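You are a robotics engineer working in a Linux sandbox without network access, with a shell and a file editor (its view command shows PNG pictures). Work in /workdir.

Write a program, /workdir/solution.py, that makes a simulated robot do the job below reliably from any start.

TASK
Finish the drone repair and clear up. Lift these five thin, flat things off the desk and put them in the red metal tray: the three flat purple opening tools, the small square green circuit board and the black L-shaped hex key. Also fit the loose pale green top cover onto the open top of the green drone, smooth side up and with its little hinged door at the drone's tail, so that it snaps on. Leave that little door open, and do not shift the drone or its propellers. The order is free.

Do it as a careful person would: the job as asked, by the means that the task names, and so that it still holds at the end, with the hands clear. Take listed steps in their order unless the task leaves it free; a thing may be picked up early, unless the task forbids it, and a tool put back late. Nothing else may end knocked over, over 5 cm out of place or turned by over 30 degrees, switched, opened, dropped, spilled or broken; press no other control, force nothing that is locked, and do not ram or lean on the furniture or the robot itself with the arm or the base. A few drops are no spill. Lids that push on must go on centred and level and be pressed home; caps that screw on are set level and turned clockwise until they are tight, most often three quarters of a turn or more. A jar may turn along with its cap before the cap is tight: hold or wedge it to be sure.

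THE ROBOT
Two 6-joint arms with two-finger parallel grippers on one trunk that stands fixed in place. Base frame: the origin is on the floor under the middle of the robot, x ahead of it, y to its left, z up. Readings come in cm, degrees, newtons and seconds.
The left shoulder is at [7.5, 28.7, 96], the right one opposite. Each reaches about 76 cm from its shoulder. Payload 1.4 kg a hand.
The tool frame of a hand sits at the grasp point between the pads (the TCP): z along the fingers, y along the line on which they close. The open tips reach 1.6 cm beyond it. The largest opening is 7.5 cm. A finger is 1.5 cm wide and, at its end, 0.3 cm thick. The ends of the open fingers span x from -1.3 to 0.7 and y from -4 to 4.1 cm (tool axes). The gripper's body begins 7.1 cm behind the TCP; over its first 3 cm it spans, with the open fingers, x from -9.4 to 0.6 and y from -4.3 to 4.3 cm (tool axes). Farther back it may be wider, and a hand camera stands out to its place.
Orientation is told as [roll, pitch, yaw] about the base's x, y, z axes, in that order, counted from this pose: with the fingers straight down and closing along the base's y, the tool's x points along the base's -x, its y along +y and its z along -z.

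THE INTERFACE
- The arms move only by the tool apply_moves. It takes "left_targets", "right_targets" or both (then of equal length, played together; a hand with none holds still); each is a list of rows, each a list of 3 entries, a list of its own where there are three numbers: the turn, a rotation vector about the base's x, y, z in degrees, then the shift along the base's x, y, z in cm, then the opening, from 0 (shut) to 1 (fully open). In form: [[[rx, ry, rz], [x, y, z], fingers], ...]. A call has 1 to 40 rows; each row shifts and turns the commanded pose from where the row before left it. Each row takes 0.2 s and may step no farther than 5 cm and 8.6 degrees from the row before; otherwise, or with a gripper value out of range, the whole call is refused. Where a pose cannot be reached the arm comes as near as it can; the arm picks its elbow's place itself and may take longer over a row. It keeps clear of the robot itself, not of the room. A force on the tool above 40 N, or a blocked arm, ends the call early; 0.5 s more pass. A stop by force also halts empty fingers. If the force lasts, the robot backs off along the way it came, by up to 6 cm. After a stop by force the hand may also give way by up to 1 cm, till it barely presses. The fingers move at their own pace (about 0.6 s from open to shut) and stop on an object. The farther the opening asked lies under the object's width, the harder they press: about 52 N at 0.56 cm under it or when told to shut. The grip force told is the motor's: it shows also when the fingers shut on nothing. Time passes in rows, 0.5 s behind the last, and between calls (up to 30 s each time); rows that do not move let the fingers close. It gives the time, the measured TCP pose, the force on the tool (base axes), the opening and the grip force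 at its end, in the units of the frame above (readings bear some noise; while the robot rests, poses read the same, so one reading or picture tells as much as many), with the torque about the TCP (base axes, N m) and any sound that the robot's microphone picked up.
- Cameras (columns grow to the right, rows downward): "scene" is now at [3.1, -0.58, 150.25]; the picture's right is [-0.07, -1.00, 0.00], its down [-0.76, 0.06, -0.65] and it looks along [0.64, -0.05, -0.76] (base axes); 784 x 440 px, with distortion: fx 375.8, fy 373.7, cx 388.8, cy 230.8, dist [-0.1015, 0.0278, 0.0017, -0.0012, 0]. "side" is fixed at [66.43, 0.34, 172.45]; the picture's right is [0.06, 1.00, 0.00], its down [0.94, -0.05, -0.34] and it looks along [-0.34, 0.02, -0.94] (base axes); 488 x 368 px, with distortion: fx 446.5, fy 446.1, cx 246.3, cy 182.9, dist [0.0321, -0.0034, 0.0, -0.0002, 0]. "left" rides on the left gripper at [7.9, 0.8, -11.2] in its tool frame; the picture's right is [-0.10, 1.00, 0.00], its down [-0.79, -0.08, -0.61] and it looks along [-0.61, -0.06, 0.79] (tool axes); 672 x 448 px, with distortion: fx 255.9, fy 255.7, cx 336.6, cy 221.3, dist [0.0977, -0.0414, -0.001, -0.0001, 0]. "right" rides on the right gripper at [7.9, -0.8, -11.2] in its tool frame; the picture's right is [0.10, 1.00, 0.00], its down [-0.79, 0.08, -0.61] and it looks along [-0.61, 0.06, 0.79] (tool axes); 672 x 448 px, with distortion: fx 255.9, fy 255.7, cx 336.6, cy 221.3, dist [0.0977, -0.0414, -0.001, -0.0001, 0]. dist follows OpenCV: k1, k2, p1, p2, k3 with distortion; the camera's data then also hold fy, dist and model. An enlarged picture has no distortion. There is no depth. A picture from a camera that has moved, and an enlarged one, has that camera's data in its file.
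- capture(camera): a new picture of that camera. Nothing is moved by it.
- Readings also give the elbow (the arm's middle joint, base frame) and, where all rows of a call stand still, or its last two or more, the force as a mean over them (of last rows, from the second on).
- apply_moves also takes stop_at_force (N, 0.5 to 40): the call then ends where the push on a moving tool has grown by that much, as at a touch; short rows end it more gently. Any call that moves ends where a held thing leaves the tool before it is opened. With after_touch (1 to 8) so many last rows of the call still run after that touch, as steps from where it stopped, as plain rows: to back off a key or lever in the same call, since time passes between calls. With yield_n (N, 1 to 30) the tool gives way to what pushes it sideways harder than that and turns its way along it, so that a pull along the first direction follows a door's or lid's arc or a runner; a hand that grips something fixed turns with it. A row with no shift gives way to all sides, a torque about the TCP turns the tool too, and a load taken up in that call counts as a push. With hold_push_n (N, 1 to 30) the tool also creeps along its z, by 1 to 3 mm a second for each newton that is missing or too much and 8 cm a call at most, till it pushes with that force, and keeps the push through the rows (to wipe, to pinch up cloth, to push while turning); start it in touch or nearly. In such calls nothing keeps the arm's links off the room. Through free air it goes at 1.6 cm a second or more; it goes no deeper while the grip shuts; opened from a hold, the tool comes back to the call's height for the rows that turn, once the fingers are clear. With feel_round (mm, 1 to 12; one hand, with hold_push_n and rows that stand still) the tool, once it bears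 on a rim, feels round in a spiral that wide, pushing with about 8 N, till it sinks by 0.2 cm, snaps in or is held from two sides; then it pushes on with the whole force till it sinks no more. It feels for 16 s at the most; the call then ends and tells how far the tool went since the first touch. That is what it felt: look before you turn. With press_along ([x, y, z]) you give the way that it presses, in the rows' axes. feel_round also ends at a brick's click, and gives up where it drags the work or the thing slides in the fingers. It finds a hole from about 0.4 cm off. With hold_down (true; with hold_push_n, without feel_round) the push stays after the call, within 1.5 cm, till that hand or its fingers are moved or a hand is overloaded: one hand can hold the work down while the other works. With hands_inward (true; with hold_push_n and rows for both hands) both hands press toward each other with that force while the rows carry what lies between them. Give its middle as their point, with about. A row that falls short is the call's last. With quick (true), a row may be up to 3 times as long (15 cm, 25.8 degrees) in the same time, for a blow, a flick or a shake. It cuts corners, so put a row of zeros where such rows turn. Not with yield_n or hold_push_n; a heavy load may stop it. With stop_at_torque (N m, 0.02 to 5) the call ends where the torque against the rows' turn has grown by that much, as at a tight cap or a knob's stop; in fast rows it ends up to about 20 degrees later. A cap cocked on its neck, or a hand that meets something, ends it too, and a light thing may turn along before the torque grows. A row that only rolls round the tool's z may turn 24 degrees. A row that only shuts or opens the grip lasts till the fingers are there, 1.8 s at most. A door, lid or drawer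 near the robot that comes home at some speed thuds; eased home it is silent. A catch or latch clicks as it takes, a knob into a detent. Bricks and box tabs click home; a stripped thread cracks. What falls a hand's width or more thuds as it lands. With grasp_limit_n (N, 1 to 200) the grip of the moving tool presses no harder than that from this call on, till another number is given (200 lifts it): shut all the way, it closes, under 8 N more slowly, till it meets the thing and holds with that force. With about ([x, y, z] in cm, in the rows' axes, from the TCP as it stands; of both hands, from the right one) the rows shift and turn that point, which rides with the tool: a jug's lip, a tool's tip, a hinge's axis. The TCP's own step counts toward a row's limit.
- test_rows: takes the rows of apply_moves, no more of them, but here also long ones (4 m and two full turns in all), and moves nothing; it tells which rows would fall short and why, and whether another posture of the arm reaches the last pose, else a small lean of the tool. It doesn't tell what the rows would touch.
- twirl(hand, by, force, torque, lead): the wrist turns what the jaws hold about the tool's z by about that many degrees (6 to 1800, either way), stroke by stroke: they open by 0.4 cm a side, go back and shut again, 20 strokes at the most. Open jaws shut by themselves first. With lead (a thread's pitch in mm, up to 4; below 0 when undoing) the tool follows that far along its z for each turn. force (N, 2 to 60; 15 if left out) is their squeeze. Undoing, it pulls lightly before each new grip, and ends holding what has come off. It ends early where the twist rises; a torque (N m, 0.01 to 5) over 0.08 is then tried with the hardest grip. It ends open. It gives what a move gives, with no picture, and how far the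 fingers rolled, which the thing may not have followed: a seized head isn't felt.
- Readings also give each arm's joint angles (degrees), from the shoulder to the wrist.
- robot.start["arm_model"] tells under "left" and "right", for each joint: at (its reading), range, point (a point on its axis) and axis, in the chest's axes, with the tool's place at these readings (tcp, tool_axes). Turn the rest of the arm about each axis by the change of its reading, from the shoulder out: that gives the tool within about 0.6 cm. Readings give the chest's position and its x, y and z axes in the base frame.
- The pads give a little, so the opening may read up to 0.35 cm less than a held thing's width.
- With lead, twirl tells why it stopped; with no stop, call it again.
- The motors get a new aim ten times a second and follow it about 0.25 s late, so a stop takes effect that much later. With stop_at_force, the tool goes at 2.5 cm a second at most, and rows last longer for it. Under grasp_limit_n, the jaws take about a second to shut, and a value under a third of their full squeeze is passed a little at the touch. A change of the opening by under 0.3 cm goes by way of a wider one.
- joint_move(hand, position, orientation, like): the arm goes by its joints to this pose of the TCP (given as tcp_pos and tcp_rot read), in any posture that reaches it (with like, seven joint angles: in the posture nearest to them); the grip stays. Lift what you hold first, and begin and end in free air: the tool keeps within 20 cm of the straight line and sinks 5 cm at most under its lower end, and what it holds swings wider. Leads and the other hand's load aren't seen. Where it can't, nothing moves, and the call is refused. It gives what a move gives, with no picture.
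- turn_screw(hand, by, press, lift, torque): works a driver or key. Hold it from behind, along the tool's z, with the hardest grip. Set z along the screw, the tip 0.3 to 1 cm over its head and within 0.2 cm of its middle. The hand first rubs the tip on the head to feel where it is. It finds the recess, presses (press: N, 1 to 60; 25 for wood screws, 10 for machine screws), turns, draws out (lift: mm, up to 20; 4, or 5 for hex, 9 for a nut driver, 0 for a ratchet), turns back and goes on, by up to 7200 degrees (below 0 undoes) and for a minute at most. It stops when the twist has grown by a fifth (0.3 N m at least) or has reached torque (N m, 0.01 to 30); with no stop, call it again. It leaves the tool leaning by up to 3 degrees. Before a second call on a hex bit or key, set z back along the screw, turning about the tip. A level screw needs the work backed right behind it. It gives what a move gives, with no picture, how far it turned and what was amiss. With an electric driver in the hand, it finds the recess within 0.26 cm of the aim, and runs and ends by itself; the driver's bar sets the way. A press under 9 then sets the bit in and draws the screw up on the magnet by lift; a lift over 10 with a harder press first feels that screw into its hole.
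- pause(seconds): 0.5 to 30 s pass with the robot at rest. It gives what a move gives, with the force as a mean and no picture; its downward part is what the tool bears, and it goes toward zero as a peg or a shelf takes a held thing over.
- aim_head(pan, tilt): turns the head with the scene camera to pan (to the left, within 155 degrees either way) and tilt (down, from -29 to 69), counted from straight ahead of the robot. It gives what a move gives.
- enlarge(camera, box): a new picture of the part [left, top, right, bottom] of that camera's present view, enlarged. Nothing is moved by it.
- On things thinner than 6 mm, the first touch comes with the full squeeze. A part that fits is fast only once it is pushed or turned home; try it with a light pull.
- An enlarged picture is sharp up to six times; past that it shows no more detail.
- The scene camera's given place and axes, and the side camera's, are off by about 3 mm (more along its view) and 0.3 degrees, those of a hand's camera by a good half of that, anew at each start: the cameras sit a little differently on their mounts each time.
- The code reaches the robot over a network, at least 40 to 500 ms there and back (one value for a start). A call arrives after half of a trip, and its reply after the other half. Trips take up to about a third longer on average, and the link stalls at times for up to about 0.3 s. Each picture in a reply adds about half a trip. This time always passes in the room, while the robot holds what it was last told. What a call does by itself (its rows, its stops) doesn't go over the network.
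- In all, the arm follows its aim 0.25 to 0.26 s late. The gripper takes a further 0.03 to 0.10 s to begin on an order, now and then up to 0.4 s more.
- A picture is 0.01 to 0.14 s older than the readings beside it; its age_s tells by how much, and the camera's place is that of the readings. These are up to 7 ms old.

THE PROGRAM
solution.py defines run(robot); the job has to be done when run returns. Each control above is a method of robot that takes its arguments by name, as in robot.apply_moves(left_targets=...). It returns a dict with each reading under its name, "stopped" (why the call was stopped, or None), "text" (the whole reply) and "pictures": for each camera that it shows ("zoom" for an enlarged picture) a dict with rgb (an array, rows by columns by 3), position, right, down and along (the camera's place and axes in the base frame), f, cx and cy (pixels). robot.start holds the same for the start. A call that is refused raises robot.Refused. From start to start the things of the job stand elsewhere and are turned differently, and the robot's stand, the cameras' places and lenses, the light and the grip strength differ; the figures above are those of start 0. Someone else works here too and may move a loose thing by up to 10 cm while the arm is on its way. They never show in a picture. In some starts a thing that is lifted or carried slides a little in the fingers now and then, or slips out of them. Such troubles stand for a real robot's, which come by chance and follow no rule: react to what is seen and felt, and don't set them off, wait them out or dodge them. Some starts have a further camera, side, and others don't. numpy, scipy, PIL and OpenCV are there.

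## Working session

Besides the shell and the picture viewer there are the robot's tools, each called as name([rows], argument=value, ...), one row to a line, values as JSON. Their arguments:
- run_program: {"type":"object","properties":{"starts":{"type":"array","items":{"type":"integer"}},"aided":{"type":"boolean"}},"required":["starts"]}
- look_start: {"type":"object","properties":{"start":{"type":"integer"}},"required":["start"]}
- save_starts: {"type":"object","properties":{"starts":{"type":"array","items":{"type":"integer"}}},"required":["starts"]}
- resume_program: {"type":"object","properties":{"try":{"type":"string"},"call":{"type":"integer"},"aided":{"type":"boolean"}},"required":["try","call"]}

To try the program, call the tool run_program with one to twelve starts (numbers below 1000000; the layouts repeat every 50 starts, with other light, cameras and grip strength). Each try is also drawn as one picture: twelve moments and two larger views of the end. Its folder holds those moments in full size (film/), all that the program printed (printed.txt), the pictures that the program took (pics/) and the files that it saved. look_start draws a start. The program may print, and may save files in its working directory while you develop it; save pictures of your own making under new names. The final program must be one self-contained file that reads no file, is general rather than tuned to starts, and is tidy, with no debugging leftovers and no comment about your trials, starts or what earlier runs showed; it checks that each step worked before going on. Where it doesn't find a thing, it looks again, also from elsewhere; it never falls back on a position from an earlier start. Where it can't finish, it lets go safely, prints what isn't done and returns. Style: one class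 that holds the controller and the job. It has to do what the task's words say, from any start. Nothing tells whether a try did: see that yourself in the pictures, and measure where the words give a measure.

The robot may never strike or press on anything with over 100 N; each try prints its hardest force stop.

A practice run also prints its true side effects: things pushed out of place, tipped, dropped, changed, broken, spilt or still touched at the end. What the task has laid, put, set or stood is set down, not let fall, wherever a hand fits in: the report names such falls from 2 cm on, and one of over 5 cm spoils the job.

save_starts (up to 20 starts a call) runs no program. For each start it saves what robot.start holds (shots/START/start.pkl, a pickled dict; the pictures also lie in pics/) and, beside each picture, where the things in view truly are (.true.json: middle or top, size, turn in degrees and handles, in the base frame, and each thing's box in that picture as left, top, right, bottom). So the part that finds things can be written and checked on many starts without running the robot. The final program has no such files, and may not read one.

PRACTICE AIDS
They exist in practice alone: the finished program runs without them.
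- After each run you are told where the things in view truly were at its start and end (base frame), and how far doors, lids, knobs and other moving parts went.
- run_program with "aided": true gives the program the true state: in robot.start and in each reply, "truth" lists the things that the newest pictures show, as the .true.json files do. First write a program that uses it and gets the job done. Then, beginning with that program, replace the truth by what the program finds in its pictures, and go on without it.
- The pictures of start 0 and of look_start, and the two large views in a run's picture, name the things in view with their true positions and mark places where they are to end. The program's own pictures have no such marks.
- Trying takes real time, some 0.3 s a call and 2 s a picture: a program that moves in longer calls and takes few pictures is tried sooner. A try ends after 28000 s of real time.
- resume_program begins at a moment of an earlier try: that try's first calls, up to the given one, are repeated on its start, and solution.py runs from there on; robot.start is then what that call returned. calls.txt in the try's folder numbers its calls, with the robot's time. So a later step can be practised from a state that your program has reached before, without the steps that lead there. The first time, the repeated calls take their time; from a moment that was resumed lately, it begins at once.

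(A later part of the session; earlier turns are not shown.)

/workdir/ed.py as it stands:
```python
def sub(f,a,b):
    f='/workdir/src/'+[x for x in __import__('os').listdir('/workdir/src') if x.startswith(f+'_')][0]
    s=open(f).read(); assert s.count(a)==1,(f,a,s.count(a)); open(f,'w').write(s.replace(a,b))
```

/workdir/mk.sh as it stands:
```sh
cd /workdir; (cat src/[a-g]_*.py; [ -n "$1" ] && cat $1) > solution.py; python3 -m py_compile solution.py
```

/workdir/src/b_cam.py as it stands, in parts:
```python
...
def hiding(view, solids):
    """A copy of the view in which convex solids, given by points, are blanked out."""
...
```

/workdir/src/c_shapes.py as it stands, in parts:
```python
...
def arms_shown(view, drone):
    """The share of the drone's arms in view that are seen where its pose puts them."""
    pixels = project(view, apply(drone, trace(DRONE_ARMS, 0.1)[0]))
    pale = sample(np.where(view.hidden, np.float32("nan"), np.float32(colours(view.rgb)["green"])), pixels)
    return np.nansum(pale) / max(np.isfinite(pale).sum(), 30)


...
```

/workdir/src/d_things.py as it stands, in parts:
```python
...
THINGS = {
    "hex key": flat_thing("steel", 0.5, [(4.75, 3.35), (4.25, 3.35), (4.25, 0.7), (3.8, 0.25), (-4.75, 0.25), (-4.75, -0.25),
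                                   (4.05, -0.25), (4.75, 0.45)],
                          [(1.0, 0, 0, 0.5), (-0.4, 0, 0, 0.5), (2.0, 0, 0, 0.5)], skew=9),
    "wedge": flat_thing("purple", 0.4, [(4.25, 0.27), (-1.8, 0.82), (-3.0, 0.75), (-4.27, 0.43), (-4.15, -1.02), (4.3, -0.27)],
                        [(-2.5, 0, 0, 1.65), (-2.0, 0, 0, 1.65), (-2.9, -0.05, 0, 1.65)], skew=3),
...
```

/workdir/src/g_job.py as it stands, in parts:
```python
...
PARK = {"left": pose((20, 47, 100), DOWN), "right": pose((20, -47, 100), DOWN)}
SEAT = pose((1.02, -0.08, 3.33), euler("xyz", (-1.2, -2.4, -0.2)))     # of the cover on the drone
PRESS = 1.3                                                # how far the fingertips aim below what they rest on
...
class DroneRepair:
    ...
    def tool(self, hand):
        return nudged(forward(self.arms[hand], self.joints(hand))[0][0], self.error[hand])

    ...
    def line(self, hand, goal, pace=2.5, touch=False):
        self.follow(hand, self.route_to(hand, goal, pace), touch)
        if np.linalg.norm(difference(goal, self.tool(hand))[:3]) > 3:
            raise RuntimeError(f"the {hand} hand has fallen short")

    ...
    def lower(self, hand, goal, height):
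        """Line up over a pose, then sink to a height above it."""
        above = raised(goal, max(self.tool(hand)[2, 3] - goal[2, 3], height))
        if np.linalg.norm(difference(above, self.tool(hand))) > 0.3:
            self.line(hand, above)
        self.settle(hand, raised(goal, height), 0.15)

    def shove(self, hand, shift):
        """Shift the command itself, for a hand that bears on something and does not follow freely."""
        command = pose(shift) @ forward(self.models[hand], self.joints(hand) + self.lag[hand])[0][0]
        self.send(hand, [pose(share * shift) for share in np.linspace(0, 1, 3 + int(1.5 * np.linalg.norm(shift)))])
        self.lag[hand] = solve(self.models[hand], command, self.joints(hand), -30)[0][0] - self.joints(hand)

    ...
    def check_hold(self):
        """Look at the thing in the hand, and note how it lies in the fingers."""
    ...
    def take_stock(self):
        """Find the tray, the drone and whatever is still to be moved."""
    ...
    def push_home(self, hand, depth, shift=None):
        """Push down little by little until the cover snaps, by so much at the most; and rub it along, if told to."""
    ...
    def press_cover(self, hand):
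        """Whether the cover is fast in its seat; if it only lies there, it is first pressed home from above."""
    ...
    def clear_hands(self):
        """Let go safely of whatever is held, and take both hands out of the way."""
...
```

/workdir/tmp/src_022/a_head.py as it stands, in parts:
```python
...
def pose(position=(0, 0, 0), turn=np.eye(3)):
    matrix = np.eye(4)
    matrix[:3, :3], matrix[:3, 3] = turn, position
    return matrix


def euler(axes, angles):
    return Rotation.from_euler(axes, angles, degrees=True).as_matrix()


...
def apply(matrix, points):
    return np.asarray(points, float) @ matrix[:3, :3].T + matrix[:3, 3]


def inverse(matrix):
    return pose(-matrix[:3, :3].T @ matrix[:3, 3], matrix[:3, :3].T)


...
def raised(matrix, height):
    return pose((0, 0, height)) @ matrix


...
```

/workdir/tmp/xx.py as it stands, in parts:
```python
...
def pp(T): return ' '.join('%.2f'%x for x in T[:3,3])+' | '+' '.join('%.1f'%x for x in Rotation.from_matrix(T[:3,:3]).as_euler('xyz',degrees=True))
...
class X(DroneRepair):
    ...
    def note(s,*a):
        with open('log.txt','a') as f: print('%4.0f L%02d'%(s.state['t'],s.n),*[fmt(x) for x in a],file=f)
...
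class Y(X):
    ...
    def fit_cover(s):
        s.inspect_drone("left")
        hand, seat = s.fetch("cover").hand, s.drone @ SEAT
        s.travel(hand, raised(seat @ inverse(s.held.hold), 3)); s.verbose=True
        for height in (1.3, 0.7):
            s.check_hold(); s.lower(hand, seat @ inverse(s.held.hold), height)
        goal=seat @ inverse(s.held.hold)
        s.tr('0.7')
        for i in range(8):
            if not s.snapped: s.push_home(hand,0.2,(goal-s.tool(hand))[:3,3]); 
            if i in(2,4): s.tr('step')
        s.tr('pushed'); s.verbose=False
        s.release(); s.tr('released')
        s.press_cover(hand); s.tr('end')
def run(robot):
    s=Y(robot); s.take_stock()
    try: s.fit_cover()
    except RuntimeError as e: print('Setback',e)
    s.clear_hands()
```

run_program(starts=[59,66,69], aided=true)

```text
start 59: the program ran to its end; ended at 122 s after 76 calls; force stops 0; side effects: none; picture: runs/031_start59/film.png
truly, at the start (base frame, cm): hex key middle [48.1, -25.0, 75.2], turned -176.0 degrees; red battery tray top [55.2, -0.5, 75.2], turned 84.0 degrees; wide opening wedge middle [56.7, -11.6, 75.2], turned 68.0 degrees; pry tool middle [43.5, -16.9, 75.2], turned -91.0 degrees; steel case opener middle [58.0, -21.2, 75.2], turned -62.0 degrees; spare motor board middle [47.3, -38.4, 75.1], turned -80.0 degrees; camera drone middle [50.1, 15.1, 77.0], turned -166.0 degrees; front right second propeller blade middle [40.1, 7.2, 80.1], turned to -0.0 degrees (shut 0.0, open 360.0); front right motor middle [42.9, 8.5, 79.5], turned to 0.0 degrees (shut 0.0, open 360.0); rear right second propeller blade middle [35.8, 20.0, 78.0], turned to -0.0 degrees (shut 0.0, open 360.0); front right first propeller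 blade middle [44.1, 6.3, 80.1], turned to -0.0 degrees (shut 0.0, open 360.0); rear right first propeller blade middle [39.7, 18.0, 78.0], turned to 0.0 degrees (shut 0.0, open 360.0); front right drone arm middle [44.1, 9.4, 78.1], turned to 0.0 degrees (shut 0.0, open 100.0); rear right motor middle [39.1, 20.7, 77.4], turned to 0.0 degrees (shut 0.0, open 360.0); rear right drone arm middle [41.4, 20.0, 76.5], turned to 0.0 degrees (shut 0.0, open 100.0); drone camera middle [52.1, 9.0, 77.1], turned to 0.0 degrees (shut 0.0, open -85.0)
truly, at the end (base frame, cm): hex key middle [48.1, -25.0, 75.2], turned -176.0 degrees; red battery tray top [55.2, -0.5, 75.2], turned 84.0 degrees; wide opening wedge middle [56.7, -11.6, 75.2], turned 68.0 degrees; pry tool middle [43.5, -16.9, 75.2], turned -91.0 degrees; steel case opener middle [58.0, -21.2, 75.2], turned -62.0 degrees; spare motor board middle [47.3, -38.4, 75.1], turned -80.0 degrees; camera drone middle [50.1, 14.9, 77.0], turned -166.0 degrees; rear right second propeller blade middle [35.8, 19.8, 78.0], turned to -1.9 degrees (shut 0.0, open 360.0); rear right motor middle [39.0, 20.4, 77.4], turned to -0.0 degrees (shut 0.0, open 360.0); rear right first propeller blade middle [39.7, 17.8, 78.0], turned to 0.4 degrees (shut 0.0, open 360.0); rear right drone arm middle [41.4, 19.8, 76.5], turned to 0.0 degrees (shut 0.0, open 100.0); battery door middle [48.6, 21.0, 79.5], turned to 0.1 degrees (shut 75.0, open 0.0); chipped propeller blade middle [53.4, 26.2, 78.1], turned to -0.6 degrees (shut 0.0, open 360.0)
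truly, parts that move: front right second propeller blade turns from 0 (shut) to 360 (open) degrees: -0 at the start, -0 to -0 on the way, -0 at the end; front right motor turns from 0 (shut) to 360 (open) degrees: 0 at the start, 0 to 0.1 on the way, 0.1 at the end; rear right second propeller blade turns from 0 (shut) to 360 (open) degrees: -0 at the start, -1.9 to -0 on the way, -1.9 at the end; front right first propeller blade turns from 0 (shut) to 360 (open) degrees: -0 at the start, -0 to -0 on the way, -0 at the end; rear right first propeller blade turns from 0 (shut) to 360 (open) degrees: 0 at the start, 0 to 0.4 on the way, 0.4 at the end; front right drone arm turns from 0 (shut) to 100 (open) degrees: 0 at the start, 0 to 0 on the way, 0 at the end; rear right motor turns from 0 (shut) to 360 (open) degrees: 0 at the start, 0 to 0 on the way, -0 at the end; rear right drone arm turns from 0 (shut) to 100 (open) degrees: 0 at the start, 0 to 0 on the way, 0 at the end
0.7 False [ 0.19 -0.22  0.7 ] [ 0.18 -0.1   0.8 ] [50.1, 15.1]
step False [-0.07 -0.05  0.  ] [-0.09  0.07  0.2 ] [50.0, 14.9]
step True [ 0.02 -0.08 -0.1 ] [0.01 0.04 0.  ] [50.0, 14.9]
pushed True [ 0.02 -0.08  0.  ] [-0.09  0.07  0.  ] [50.0, 14.9]
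released True [ 0.   -0.17  0.  ] [-0.11 -0.03  0.  ] [50.1, 14.9]
end True [ 0.   -0.17  0.  ] [-0.11 -0.03  0.  ] [50.1, 14.9]

start 66: the program ran to its end; ended at 154 s after 96 calls; force stops 0; side effects: none; picture: runs/031_start66/film.png
truly, at the start (base frame, cm): hex key middle [34.0, -18.0, 75.2], turned 90.0 degrees; red battery tray top [41.5, -2.9, 75.2], turned 90.0 degrees; wide opening wedge middle [42.4, -16.8, 75.2], turned 178.0 degrees; pry tool middle [48.6, -14.0, 75.2], turned -28.0 degrees; steel case opener middle [49.7, -22.6, 75.2], turned -50.0 degrees; spare motor board middle [40.5, -35.2, 75.1], turned -78.0 degrees; camera drone middle [40.3, 12.0, 77.0], turned -152.0 degrees; front right second propeller blade middle [32.5, 2.0, 80.1], turned to -0.0 degrees (shut 0.0, open 360.0); front right motor middle [34.9, 4.0, 79.5], turned to 0.0 degrees (shut 0.0, open 360.0); front right first propeller blade middle [36.6, 2.0, 80.1], turned to -0.0 degrees (shut 0.0, open 360.0); front right drone arm middle [35.9, 5.1, 78.1], turned to 0.0 degrees (shut 0.0, open 100.0); rear right first propeller blade middle [29.6, 12.4, 78.0], turned to 0.0 degrees (shut 0.0, open 360.0); rear right second propeller blade middle [25.3, 13.4, 78.0], turned to -0.0 degrees (shut 0.0, open 360.0); rear right motor middle [28.4, 14.8, 77.4], turned to 0.0 degrees (shut 0.0, open 360.0); rear right drone arm middle [30.8, 14.7, 76.5], turned to 0.0 degrees (shut 0.0, open 100.0); drone camera middle [43.8, 6.6, 77.1], turned to 0.0 degrees (shut 0.0, open -85.0)
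truly, at the end (base frame, cm): hex key middle [34.0, -18.0, 75.2], turned 90.0 degrees; red battery tray top [41.5, -2.9, 75.2], turned 90.0 degrees; wide opening wedge middle [42.4, -16.8, 75.2], turned 178.0 degrees; pry tool middle [48.6, -14.0, 75.2], turned -28.0 degrees; steel case opener middle [49.7, -22.6, 75.2], turned -50.0 degrees; spare motor board middle [40.5, -35.2, 75.1], turned -78.0 degrees; camera drone middle [40.3, 12.0, 77.0], turned -152.0 degrees; chipped propeller blade middle [40.9, 23.7, 78.1], turned to 0.0 degrees (shut 0.0, open 360.0); screw of the chipped propeller blade middle [43.5, 24.0, 78.2], turned -156.0 degrees; battery door middle [37.4, 17.6, 79.5], turned to 0.1 degrees (shut 75.0, open 0.0); rear right motor middle [28.3, 14.8, 77.4], turned to 0.0 degrees (shut 0.0, open 360.0); rear left first propeller blade middle [42.1, 22.1, 78.0], turned to 0.0 degrees (shut 0.0, open 360.0); rear right second propeller blade middle [25.3, 13.4, 78.0], turned to -0.0 degrees (shut 0.0, open 360.0); rear left motor middle [43.9, 24.1, 77.4], turned to 0.0 degrees (shut 0.0, open 360.0); screw of the rear left first propeller blade middle [44.5, 23.6, 78.1], turned -156.0 degrees; rear right drone arm middle [30.7, 14.7, 76.5], turned to 0.0 degrees (shut 0.0, open 100.0)
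truly, parts that move: front right second propeller blade turns from 0 (shut) to 360 (open) degrees: -0 at the start, -0 to -0 on the way, -0 at the end; front right motor turns from 0 (shut) to 360 (open) degrees: 0 at the start, 0 to 0 on the way, 0 at the end; front right first propeller blade turns from 0 (shut) to 360 (open) degrees: -0 at the start, -0 to -0 on the way, -0 at the end; front right drone arm turns from 0 (shut) to 100 (open) degrees: 0 at the start, 0 to 0.2 on the way, 0.2 at the end; rear right first propeller blade turns from 0 (shut) to 360 (open) degrees: 0 at the start, 0 to 0 on the way, 0 at the end; rear right second propeller blade turns from 0 (shut) to 360 (open) degrees: -0 at the start, -0 to -0 on the way, -0 at the end; rear right motor turns from 0 (shut) to 360 (open) degrees: 0 at the start, 0 to 0 on the way, 0 at the end; rear right drone arm turns from 0 (shut) to 100 (open) degrees: 0 at the start, 0 to 0 on the way, 0 at the end
0.7 False [ 0.11 -0.07  0.7 ] [0.09 0.01 0.8 ] [40.3, 12.0]
step False [0.42 0.11 0.8 ] [0.36 0.32 0.8 ] [40.3, 12.0]
step False [ 0.06 -0.15  0.3 ] [-0.05 -0.03  0.3 ] [40.3, 12.0]
pushed False [ 0.19 -0.11  0.2 ] [0.13 0.1  0.2 ] [40.3, 12.0]
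released False [ 0.24 -0.02 -0.1 ] [0.22 0.05 0.3 ] [40.3, 12.0]
end True [-0.03 -0.11  0.  ] [-0.14  0.02  0.  ] [40.3, 12.0]

start 69: the program ran to its end; ended at 130 s after 59 calls; force stops 0; side effects: none; picture: runs/031_start69/film.png
truly, at the start (base frame, cm): hex key middle [35.9, -27.7, 75.2], turned -4.0 degrees; red battery tray top [44.5, -3.8, 75.2], turned 13.0 degrees; wide opening wedge middle [36.7, -17.2, 75.2], turned 132.0 degrees; pry tool middle [45.8, -19.2, 75.2], turned 13.0 degrees; steel case opener middle [32.6, -35.5, 75.2], turned 37.0 degrees; spare motor board middle [48.4, -27.2, 75.1], turned -90.0 degrees; camera drone middle [45.5, 11.5, 77.0], turned -94.0 degrees; rear right second propeller blade middle [36.4, -0.5, 78.0], turned to -0.1 degrees (shut 0.0, open 360.0); rear right motor middle [36.8, 2.8, 77.4], turned to 0.3 degrees (shut 0.0, open 360.0); rear right first propeller blade middle [39.5, 2.8, 78.0], turned to 4.8 degrees (shut 0.0, open 360.0); rear right drone arm middle [38.2, 4.8, 76.5], turned to 0.0 degrees (shut 0.0, open 100.0); chipped propeller blade middle [36.0, 18.2, 78.1], turned to -0.0 degrees (shut 0.0, open 360.0); rear left first propeller blade middle [38.0, 18.3, 78.0], turned to 0.0 degrees (shut 0.0, open 360.0); front right motor middle [49.5, 2.7, 79.5], turned to 0.0 degrees (shut 0.0, open 360.0); red battery tray middle [44.5, -3.8, 76.7], turned 13.0 degrees; front right second propeller blade middle [49.9, -0.5, 80.1], turned to -0.0 degrees (shut 0.0, open 360.0)
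truly, at the end (base frame, cm): hex key middle [35.9, -27.7, 75.2], turned -4.0 degrees; red battery tray top [44.5, -3.8, 75.2], turned 13.0 degrees; wide opening wedge middle [36.7, -17.2, 75.2], turned 132.0 degrees; pry tool middle [45.8, -19.2, 75.2], turned 13.0 degrees; steel case opener middle [32.6, -35.5, 75.2], turned 37.0 degrees; spare motor board middle [48.4, -27.2, 75.1], turned -90.0 degrees; camera drone middle [46.0, 11.3, 77.0], turned -95.0 degrees; chipped propeller blade middle [36.5, 18.2, 78.1], turned to -0.1 degrees (shut 0.0, open 360.0); rear left first propeller blade middle [38.5, 18.2, 78.0], turned to -0.1 degrees (shut 0.0, open 360.0); rear left drone arm middle [39.0, 18.9, 76.5], turned to 0.0 degrees (shut 0.0, open 100.0); battery door middle [39.8, 11.9, 79.5], turned to 0.1 degrees (shut 75.0, open 0.0); screw of the front left first propeller blade middle [50.9, 20.5, 80.1], turned -98.0 degrees; front left first propeller blade middle [49.3, 18.4, 80.0], turned to -0.3 degrees (shut 0.0, open 360.0); front left motor middle [50.7, 20.1, 79.5], turned to -0.0 degrees (shut 0.0, open 360.0); screw of the front left second propeller blade middle [51.1, 19.5, 80.3], turned -98.0 degrees; front left second propeller blade middle [49.1, 17.4, 80.2], turned to -0.3 degrees (shut 0.0, open 360.0)
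truly, parts that move: rear right second propeller blade turns from 0 (shut) to 360 (open) degrees: -0.1 at the start, -0.1 to -0.1 on the way, -0.1 at the end; rear right motor turns from 0 (shut) to 360 (open) degrees: 0.3 at the start, 0.3 to 0.3 on the way, 0.3 at the end; rear right first propeller blade turns from 0 (shut) to 360 (open) degrees: 4.8 at the start, 4.8 to 4.8 on the way, 4.8 at the end; rear right drone arm turns from 0 (shut) to 100 (open) degrees: 0 at the start, 0 to 0 on the way, 0 at the end; chipped propeller blade turns from 0 (shut) to 360 (open) degrees: -0 at the start, -0.1 to -0 on the way, -0.1 at the end; rear left first propeller blade turns from 0 (shut) to 360 (open) degrees: 0 at the start, -0.1 to 0 on the way, -0.1 at the end; front right motor turns from 0 (shut) to 360 (open) degrees: 0 at the start, 0 to 0 on the way, -0 at the end; front right second propeller blade turns from 0 (shut) to 360 (open) degrees: -0 at the start, -0 to -0 on the way, -0 at the end
0.7 False [ 0.18 -0.12  0.9 ] [0.15 0.03 1.  ] [45.5, 11.5]
step False [-0.03 -0.12  0.  ] [-0.05 -0.09  0.2 ] [45.5, 11.6]
step False [-0.04 -0.02 -0.1 ] [0.04 0.02 0.1 ] [45.6, 11.5]
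pushed True [-0.04 -0.02  0.  ] [-0.06  0.01  0.  ] [46.0, 11.3]
released True [-0.04 -0.02  0.  ] [-0.06  0.01  0.  ] [46.0, 11.3]
end True [-0.04 -0.02  0.  ] [-0.06  0.01  0.  ] [46.0, 11.3]
```

```bash
cd /workdir; for n in 59 66 69; do echo == $n; grep -E "ERR|want|TRUE|seated|EVENT" runs/031_start$n/log.txt | cut -c10-170 | sed 's/  */ /g'; done
```

```text
== 59
ERR 0.36 0.39 2.79 | 0.9 -0.3 0.1 False [-5.3 1. -0.1]
 want [ 0.45 1.3 -1.85 -1.09 -0.6 0.62] miss [ 0.11 0.03 -0.55 -0.5 0.27 0.23] lag [ 0.12 0.77 -0.45 -0.27 -0.34 0.1 ]
ERR -0.20 -0.27 1.00 | -0.2 0.1 -0.1 False [-4.2 0.5 0.3]
 want [-0.11 1.11 1.59 -1.68 -0.27 -0.23] miss [-0.12 -0.09 0.85 -0.37 -0.06 -0.25] lag [-0.09 0.89 0.45 -0.27 -0.17 -0.05]
ERR 0.29 0.09 1.71 | 0.2 -0.3 -0.2 False [-4.6 0.8 0.2]
 want [ 0.12 0.09 -0.85 0.37 0.06 0.25] miss [ 0.09 -0.15 -0.65 0.46 -0.19 -0. ] lag [ 0.11 0.92 -0.45 0.27 -0.04 0.33]
ERR -0.03 0.01 1.26 | -0.2 0.2 0.3 False [-1.6 -0.2 0.8]
 want [-0.09 0.15 0.65 -0.46 0.19 0. ] miss [-0.07 0.15 -0.21 0.2 0.11 0.17] lag [-0.13 0.6 0.59 -0.35 0.1 0.16]
ERR 0.00 0.00 0.76 | -0.2 0.0 0.1 False [-0.1 0.9 1.6]
 want [-0.03 0.4 0.77 -1.37 0.1 -0.03] miss [-0.08 0.13 -0.4 0.47 -0.1 0.03] lag [-0.03 0.67 0.59 -0.27 0.33 0.17]
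TRUE 0.7 False [ 0.19 -0.22 0.7 ] [ 0.18 -0.1 0.8 ] [50.1, 15.1] -166.00
ERR 0.00 -0.03 0.63 | -0.2 -0.1 0.1 False [ 0.6 -0.1 2.1]
ERR -0.03 -0.06 0.24 | -0.2 0.0 0.1 False [ 0.1 -0.4 1.6]
ERR -0.01 -0.07 0.06 | -0.3 0.1 0.0 False [-0.8 1.4 2.5]
TRUE step False [-0.07 -0.05 0. ] [-0.09 0.07 0.2 ] [50.0, 14.9] -166.00
ERR -0.03 -0.03 0.02 | -0.3 0.0 0.0 False [-1.9 -0.1 2.6]
EVENT snap None 50.80 15.38 78.58 h-73 t31 s-2
ERR -0.02 -0.04 -0.05 | -0.3 0.0 0.1 True [-3.5 0.5 4. ]
TRUE step True [ 0.02 -0.08 -0.1 ] [0.01 0.04 0. ] [50.0, 14.9] -166.00
TRUE pushed True [ 0.02 -0.08 0. ] [-0.09 0.07 0. ] [50.0, 14.9] -166.00
TRUE released True [ 0. -0.17 0. ] [-0.11 -0.03 0. ] [50.1, 14.9] -166.00
seated 0.78 True [0.06 -0.09 0.07 | -0.0 -0.8 0.3]
seated 0.81 True [0.06 -0.09 0.08 | 0.1 -1.0 0.2]
TRUE end True [ 0. -0.17 0. ] [-0.11 -0.03 0. ] [50.1, 14.9] -166.00
== 66
ERR 0.24 0.03 2.78 | -0.0 -0.1 0.1 False [ 0.8 -0.6 0.3]
 want [ 0.65 1.54 -1.88 -0.63 -0.08 0.72] miss [-0.04 0.36 -0.23 -0.21 -0.08 0.08] lag [ 0.27 0.44 -0.45 -0.27 -0.18 0.25]
ERR -0.08 -0.22 0.90 | -0.4 0.6 -0.3 False [-0.2 -0.2 2.7]
 want [ 0.04 1.74 1.57 -3.22 0.08 -0.08] miss [ 0.14 0.62 -0.1 0.25 0.01 -0.24] lag [ 0.09 0.18 0.45 -0.27 0.24 -0.08]
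ERR -0.20 0.08 1.04 | 0.1 0.1 0.2 False [ 3.3 -1.1 -1.5]
 want [-0.14 -0.62 0.1 -0.25 -0.01 0.24] miss [-0.31 0.15 0.53 -0.6 0.05 -0.12] lag [ 0.12 -0.95 -0.11 -0.27 0.2 0.43]
ERR -0.19 -0.20 1.24 | -0.4 0.4 0.1 False [ 0.9 0.3 -1.8]
 want [ 0.31 -0.15 -0.53 0.6 -0.05 0.12] miss [-0.06 -0.1 0.14 0.53 -0.06 0.09] lag [ 0.29 -0.66 -0.59 0.27 0.31 0.2 ]
ERR -0.17 -0.21 1.14 | -0.5 0.2 0.0 False [ 2. 0.3 -0.8]
 want [ 0.35 -0.09 0.42 -1.36 0.66 0.11] miss [-0.14 0.04 0.24 0.23 -0.33 -0.01] lag [ 0.3 -0.82 0.21 -0.27 0.34 0.31]
ERR -0.13 -0.06 0.24 | -0.1 0.4 0.1 False [2.6 0.2 0.4]
 want [ 0.14 0.81 0.21 -1.53 0.33 0.01] miss [ 0.02 0.61 0.26 -0.49 0.17 -0.01] lag [ 0.17 0.19 0.13 -0.27 0.09 0.3 ]
ERR -0.14 -0.20 0.56 | -0.2 0.4 0.1 False [-0.1 0.4 -3.4]
 want [-0.02 -0.61 -0.26 0.49 -0.17 0.01] miss [ 0.13 -0.01 0.25 0.13 0.18 0.18] lag [ 0.06 -0.79 -0.59 0.14 -0.34 0.12]
ERR 0.02 0.04 0.72 | 0.0 0.1 0.1 False [ 0.2 -0.5 -2.2]
 want [-0.13 0.01 -0.25 -0.13 -0.18 -0.18] miss [-0.02 0.03 -0.14 0.16 0.09 -0.01] lag [-0.17 -0.83 -0.31 -0.35 -0.3 -0.27]
TRUE 0.7 False [ 0.11 -0.07 0.7 ] [0.09 0.01 0.8 ] [40.3, 12.0] -152.00
ERR 0.03 0.05 0.72 | 0.0 -0.0 0.1 False [-0.9 0.1 -2. ]
ERR 0.19 0.22 0.79 | 0.4 -0.3 -0.1 False [-0.5 -0.9 -0.6]
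ERR 0.30 0.37 0.82 | 0.8 -0.7 -0.2 False [ 0.2 -0.5 -0.1]
TRUE step False [0.42 0.11 0.8 ] [0.36 0.32 0.8 ] [40.3, 12.0] -152.00
ERR 0.21 0.09 0.56 | 0.8 -0.7 -0.4 False [ 3.1 -0.9 0.5]
ERR -0.08 0.00 0.30 | 0.7 -0.6 -0.3 False [ 0.7 -0.9 0.9]
TRUE step False [ 0.06 -0.15 0.3 ] [-0.05 -0.03 0.3 ] [40.3, 12.0] -152.00
ERR 0.13 0.07 0.34 | 1.0 -1.0 -0.4 False [0. 0.9 2.2]
ERR 0.17 0.08 0.26 | 1.1 -1.2 -0.4 False [0.9 0.9 1.4]
ERR 0.10 0.03 0.15 | 1.1 -1.2 -0.4 False [0.4 0.2 2.4]
TRUE pushed False [ 0.19 -0.11 0.2 ] [0.13 0.1 0.2 ] [40.3, 12.0] -152.00
TRUE released False [ 0.24 -0.02 -0.1 ] [0.22 0.05 0.3 ] [40.3, 12.0] -152.00
seated 0.68 False [0.16 0.04 0.03 | -0.3 1.9 0.3]
EVENT snap None 41.37 12.02 79.40 h-27 t-0 s0
seated 0.67 True [-0.09 0.00 0.14 | -0.1 -0.4 0.3]
seated 0.66 True [-0.10 0.01 0.02 | -0.4 -0.6 0.3]
TRUE end True [-0.03 -0.11 0. ] [-0.14 0.02 0. ] [40.3, 12.0] -152.00
== 69
ERR 0.14 -0.15 3.83 | 0.1 0.4 0.0 False [-3.5 2.9 0.1]
 want [ 0.85 1.11 -1.52 0.19 1. 1.43] miss [ 0.07 0.6 -0.46 0.32 -0.01 0.1 ] lag [ 0.23 0.2 -0.45 -0.11 0.26 0.33]
ERR -0.25 0.38 0.78 | 1.0 0.6 -0.0 False [-0.5 -0.1 1.4]
 want [-0.07 2.46 3.01 -5.93 0.01 -0.1 ] miss [-0.04 0.5 0.39 -0.03 0.57 -0.32] lag [-0.19 0.8 0.45 -0.27 -0.32 0.02]
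ERR 0.44 -0.04 1.52 | -0.0 -0.8 0.3 False [ 2.7 -2.6 -2.9]
 want [ 0.04 -0.5 -0.39 0.03 -0.57 0.32] miss [-0.03 -0.03 -0.24 -0.43 0.43 0.14] lag [-0.2 -0.77 -0.21 0.12 -0.34 0.19]
ERR 0.06 -0.04 1.42 | -0.1 -0.1 -0.1 False [ 0.4 0.7 -0.2]
 want [ 0.03 0.03 0.24 0.43 -0.43 -0.14] miss [-0.03 -0.22 0.08 -0.01 -0.11 -0.14] lag [-0.19 -0.58 0.37 0.28 -0.15 -0.15]
ERR 0.18 -0.07 1.57 | -0.1 -0.0 0.2 False [-2.7 0.7 1.1]
 want [-0.06 0.11 -0.19 0.2 0.28 0.15] miss [-0.04 0.14 -0.45 0.32 0. 0.22] lag [-0.1 0.63 0.05 -0.11 0.26 0.06]
ERR 0.06 0.02 0.74 | -0.0 0.1 0.2 False [ 0.2 -0.8 1.5]
 want [ 0.04 0.83 1.06 -1.9 -0. -0.22] miss [-0.08 0.04 -0.23 0.31 -0.02 0.13] lag [-0.05 0.76 0.59 -0.27 0.28 -0.43]
TRUE 0.7 False [ 0.18 -0.12 0.9 ] [0.15 0.03 1. ] [45.5, 11.5] -94.00
ERR -0.13 0.04 0.34 | 0.2 0.5 0.0 False [1. 0.4 1. ]
ERR -0.13 0.10 0.11 | 0.3 0.6 0.1 False [-1.5 1.1 0.9]
ERR -0.13 0.07 -0.18 | 0.3 0.7 0.1 False [-2.3 1. 2.2]
TRUE step False [-0.03 -0.12 0. ] [-0.05 -0.09 0.2 ] [45.5, 11.6] -95.00
ERR -0.10 0.06 -0.24 | 0.3 0.6 0.1 False [-1.8 1.3 2.3]
ERR 0.00 0.06 -0.29 | 0.3 0.5 0.1 False [-4.3 2.3 3.7]
TRUE step False [-0.04 -0.02 -0.1 ] [0.04 0.02 0.1 ] [45.6, 11.5] -95.00
EVENT snap None 45.99 12.66 78.72 h-1 t29 s2
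ERR 0.13 -0.10 -0.32 | 0.1 0.2 -0.0 True [-2.1 1.5 4.3]
TRUE pushed True [-0.04 -0.02 0. ] [-0.06 0.01 0. ] [46.0, 11.3] -95.00
TRUE released True [-0.04 -0.02 0. ] [-0.06 0.01 0. ] [46.0, 11.3] -95.00
seated 0.73 True [0.42 -0.16 -0.03 | -0.4 -0.2 -0.1]
seated 0.74 True [0.42 -0.15 -0.02 | -0.4 -0.3 -0.0]
TRUE end True [-0.04 -0.02 0. ] [-0.06 0.01 0. ] [46.0, 11.3] -95.00
```

```bash
cd /workdir; python3 - <<'EOF'
from ed import sub
sub('g','SEAT = pose((1.02, -0.08, 3.33)','SEAT = pose((0.86, -0.03, 3.33)')
sub('g','''        for height in (1.3, 0.7):
            view = self.check_hold()
            shown = arms_shown(hiding(view, [apply(self.tool(hand) @ self.held.hold, THINGS["cover"].body)]), self.drone)
            self.note('arms', shown)
            if shown < 0.4:
                raise RuntimeError("the drone is no longer where it was")
            self.lower(hand, seat @ inverse(self.held.hold), height)
        self.line(hand, raised(seat @ inverse(self.held.hold), 0.3), 0.4, touch=True)
        if self.tool(hand)[2, 2] < -0.95:                      # slanting fingers would shove the drone along
            self.push_home(hand, 0.8)
        self.release()
        if not self.press_cover(hand):
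            raise RuntimeError("the cover has not snapped on")
''','''        self.check_drone()
        self.lower(hand, seat @ inverse(self.held.hold), 1.6)
        self.check_drone()
        self.creep(hand, seat @ inverse(self.held.hold))
        if self.tool(hand)[2, 2] < -0.95:                      # slanting fingers would shove the drone along
            self.push_home(hand, 0.8)
        self.release()
        if not self.press_cover(hand):
            raise RuntimeError("the cover has not snapped on")

    def check_drone(self):
        view, cover = self.check_hold(), apply(self.tool(self.held.hand) @ self.held.hold, THINGS["cover"].body)
        shown = arms_shown(hiding(view, [cover]), self.drone)
        self.note('arms', shown)
        if shown < 0.4:
            raise RuntimeError("the drone is no longer where it was")

    def creep(self, hand, goal):
        """Sink to a pose in small steps, steering all the while; a joint that had to turn back would stick."""
        self.line(hand, raised(goal, 1.0), 0.5)
        for _ in range(12):
            *aside, below = (goal - self.tool(hand))[:3, 3]
            centred = np.linalg.norm(aside) < 0.15
            if self.snapped or below > (-0.15 if centred else 0.1):
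                break
            self.shove(hand, np.r_[np.clip(0.6 * np.array(aside), -0.2, 0.2), -0.2 if centred or below < -0.6 else -0.05])
''')
EOF
cat > x16.py <<'EOF'

class Y(X):
    verbose=False
    def tr(s,msg):
        T={t['name']:t for t in s.robot.capture(camera='left')['truth']}
        if 'camera drone' in T: s.D=T['camera drone']
        R=euler('z',s.D['yaw']+90); o=[]
        for n,ref in(('drone top cover',(0.78,0.42,79.0)),('battery door',(-6.25,0.09,79.5))):
            if n in T: o.append(np.round((np.array(T[n]['centre'])-(*s.D['centre'][:2],0))@R-ref,2))
        s.note('TRUE',msg,s.snapped,*o,s.D['centre'][:2],s.D['yaw'])
    def send(s,h,*a,**k):
        super().send(h,*a,**k)
        if s.verbose and s.held: s.note('ERR',pp(inverse(s.drone@SEAT)@s.tool(h)@s.held.hold),s.snapped)
    def creep(s,h,g):
        s.tr('high'); s.note('ERR',pp(inverse(s.drone@SEAT)@s.tool(h)@s.held.hold)); s.verbose=True; super().creep(h,g); s.tr('crept'); s.verbose=False
    def release(s):
        super().release(); s.tr('released')
def run(robot):
    s=Y(robot); s.take_stock()
    try: s.fit_cover()
    except RuntimeError as e: print('Setback',e)
    s.tr('end'); print(s.seated)
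    s.clear_hands()
EOF
cat xdbg.py x16.py > tmp/xx.py; sh mk.sh tmp/xx.py
```

```text
(no output)
```

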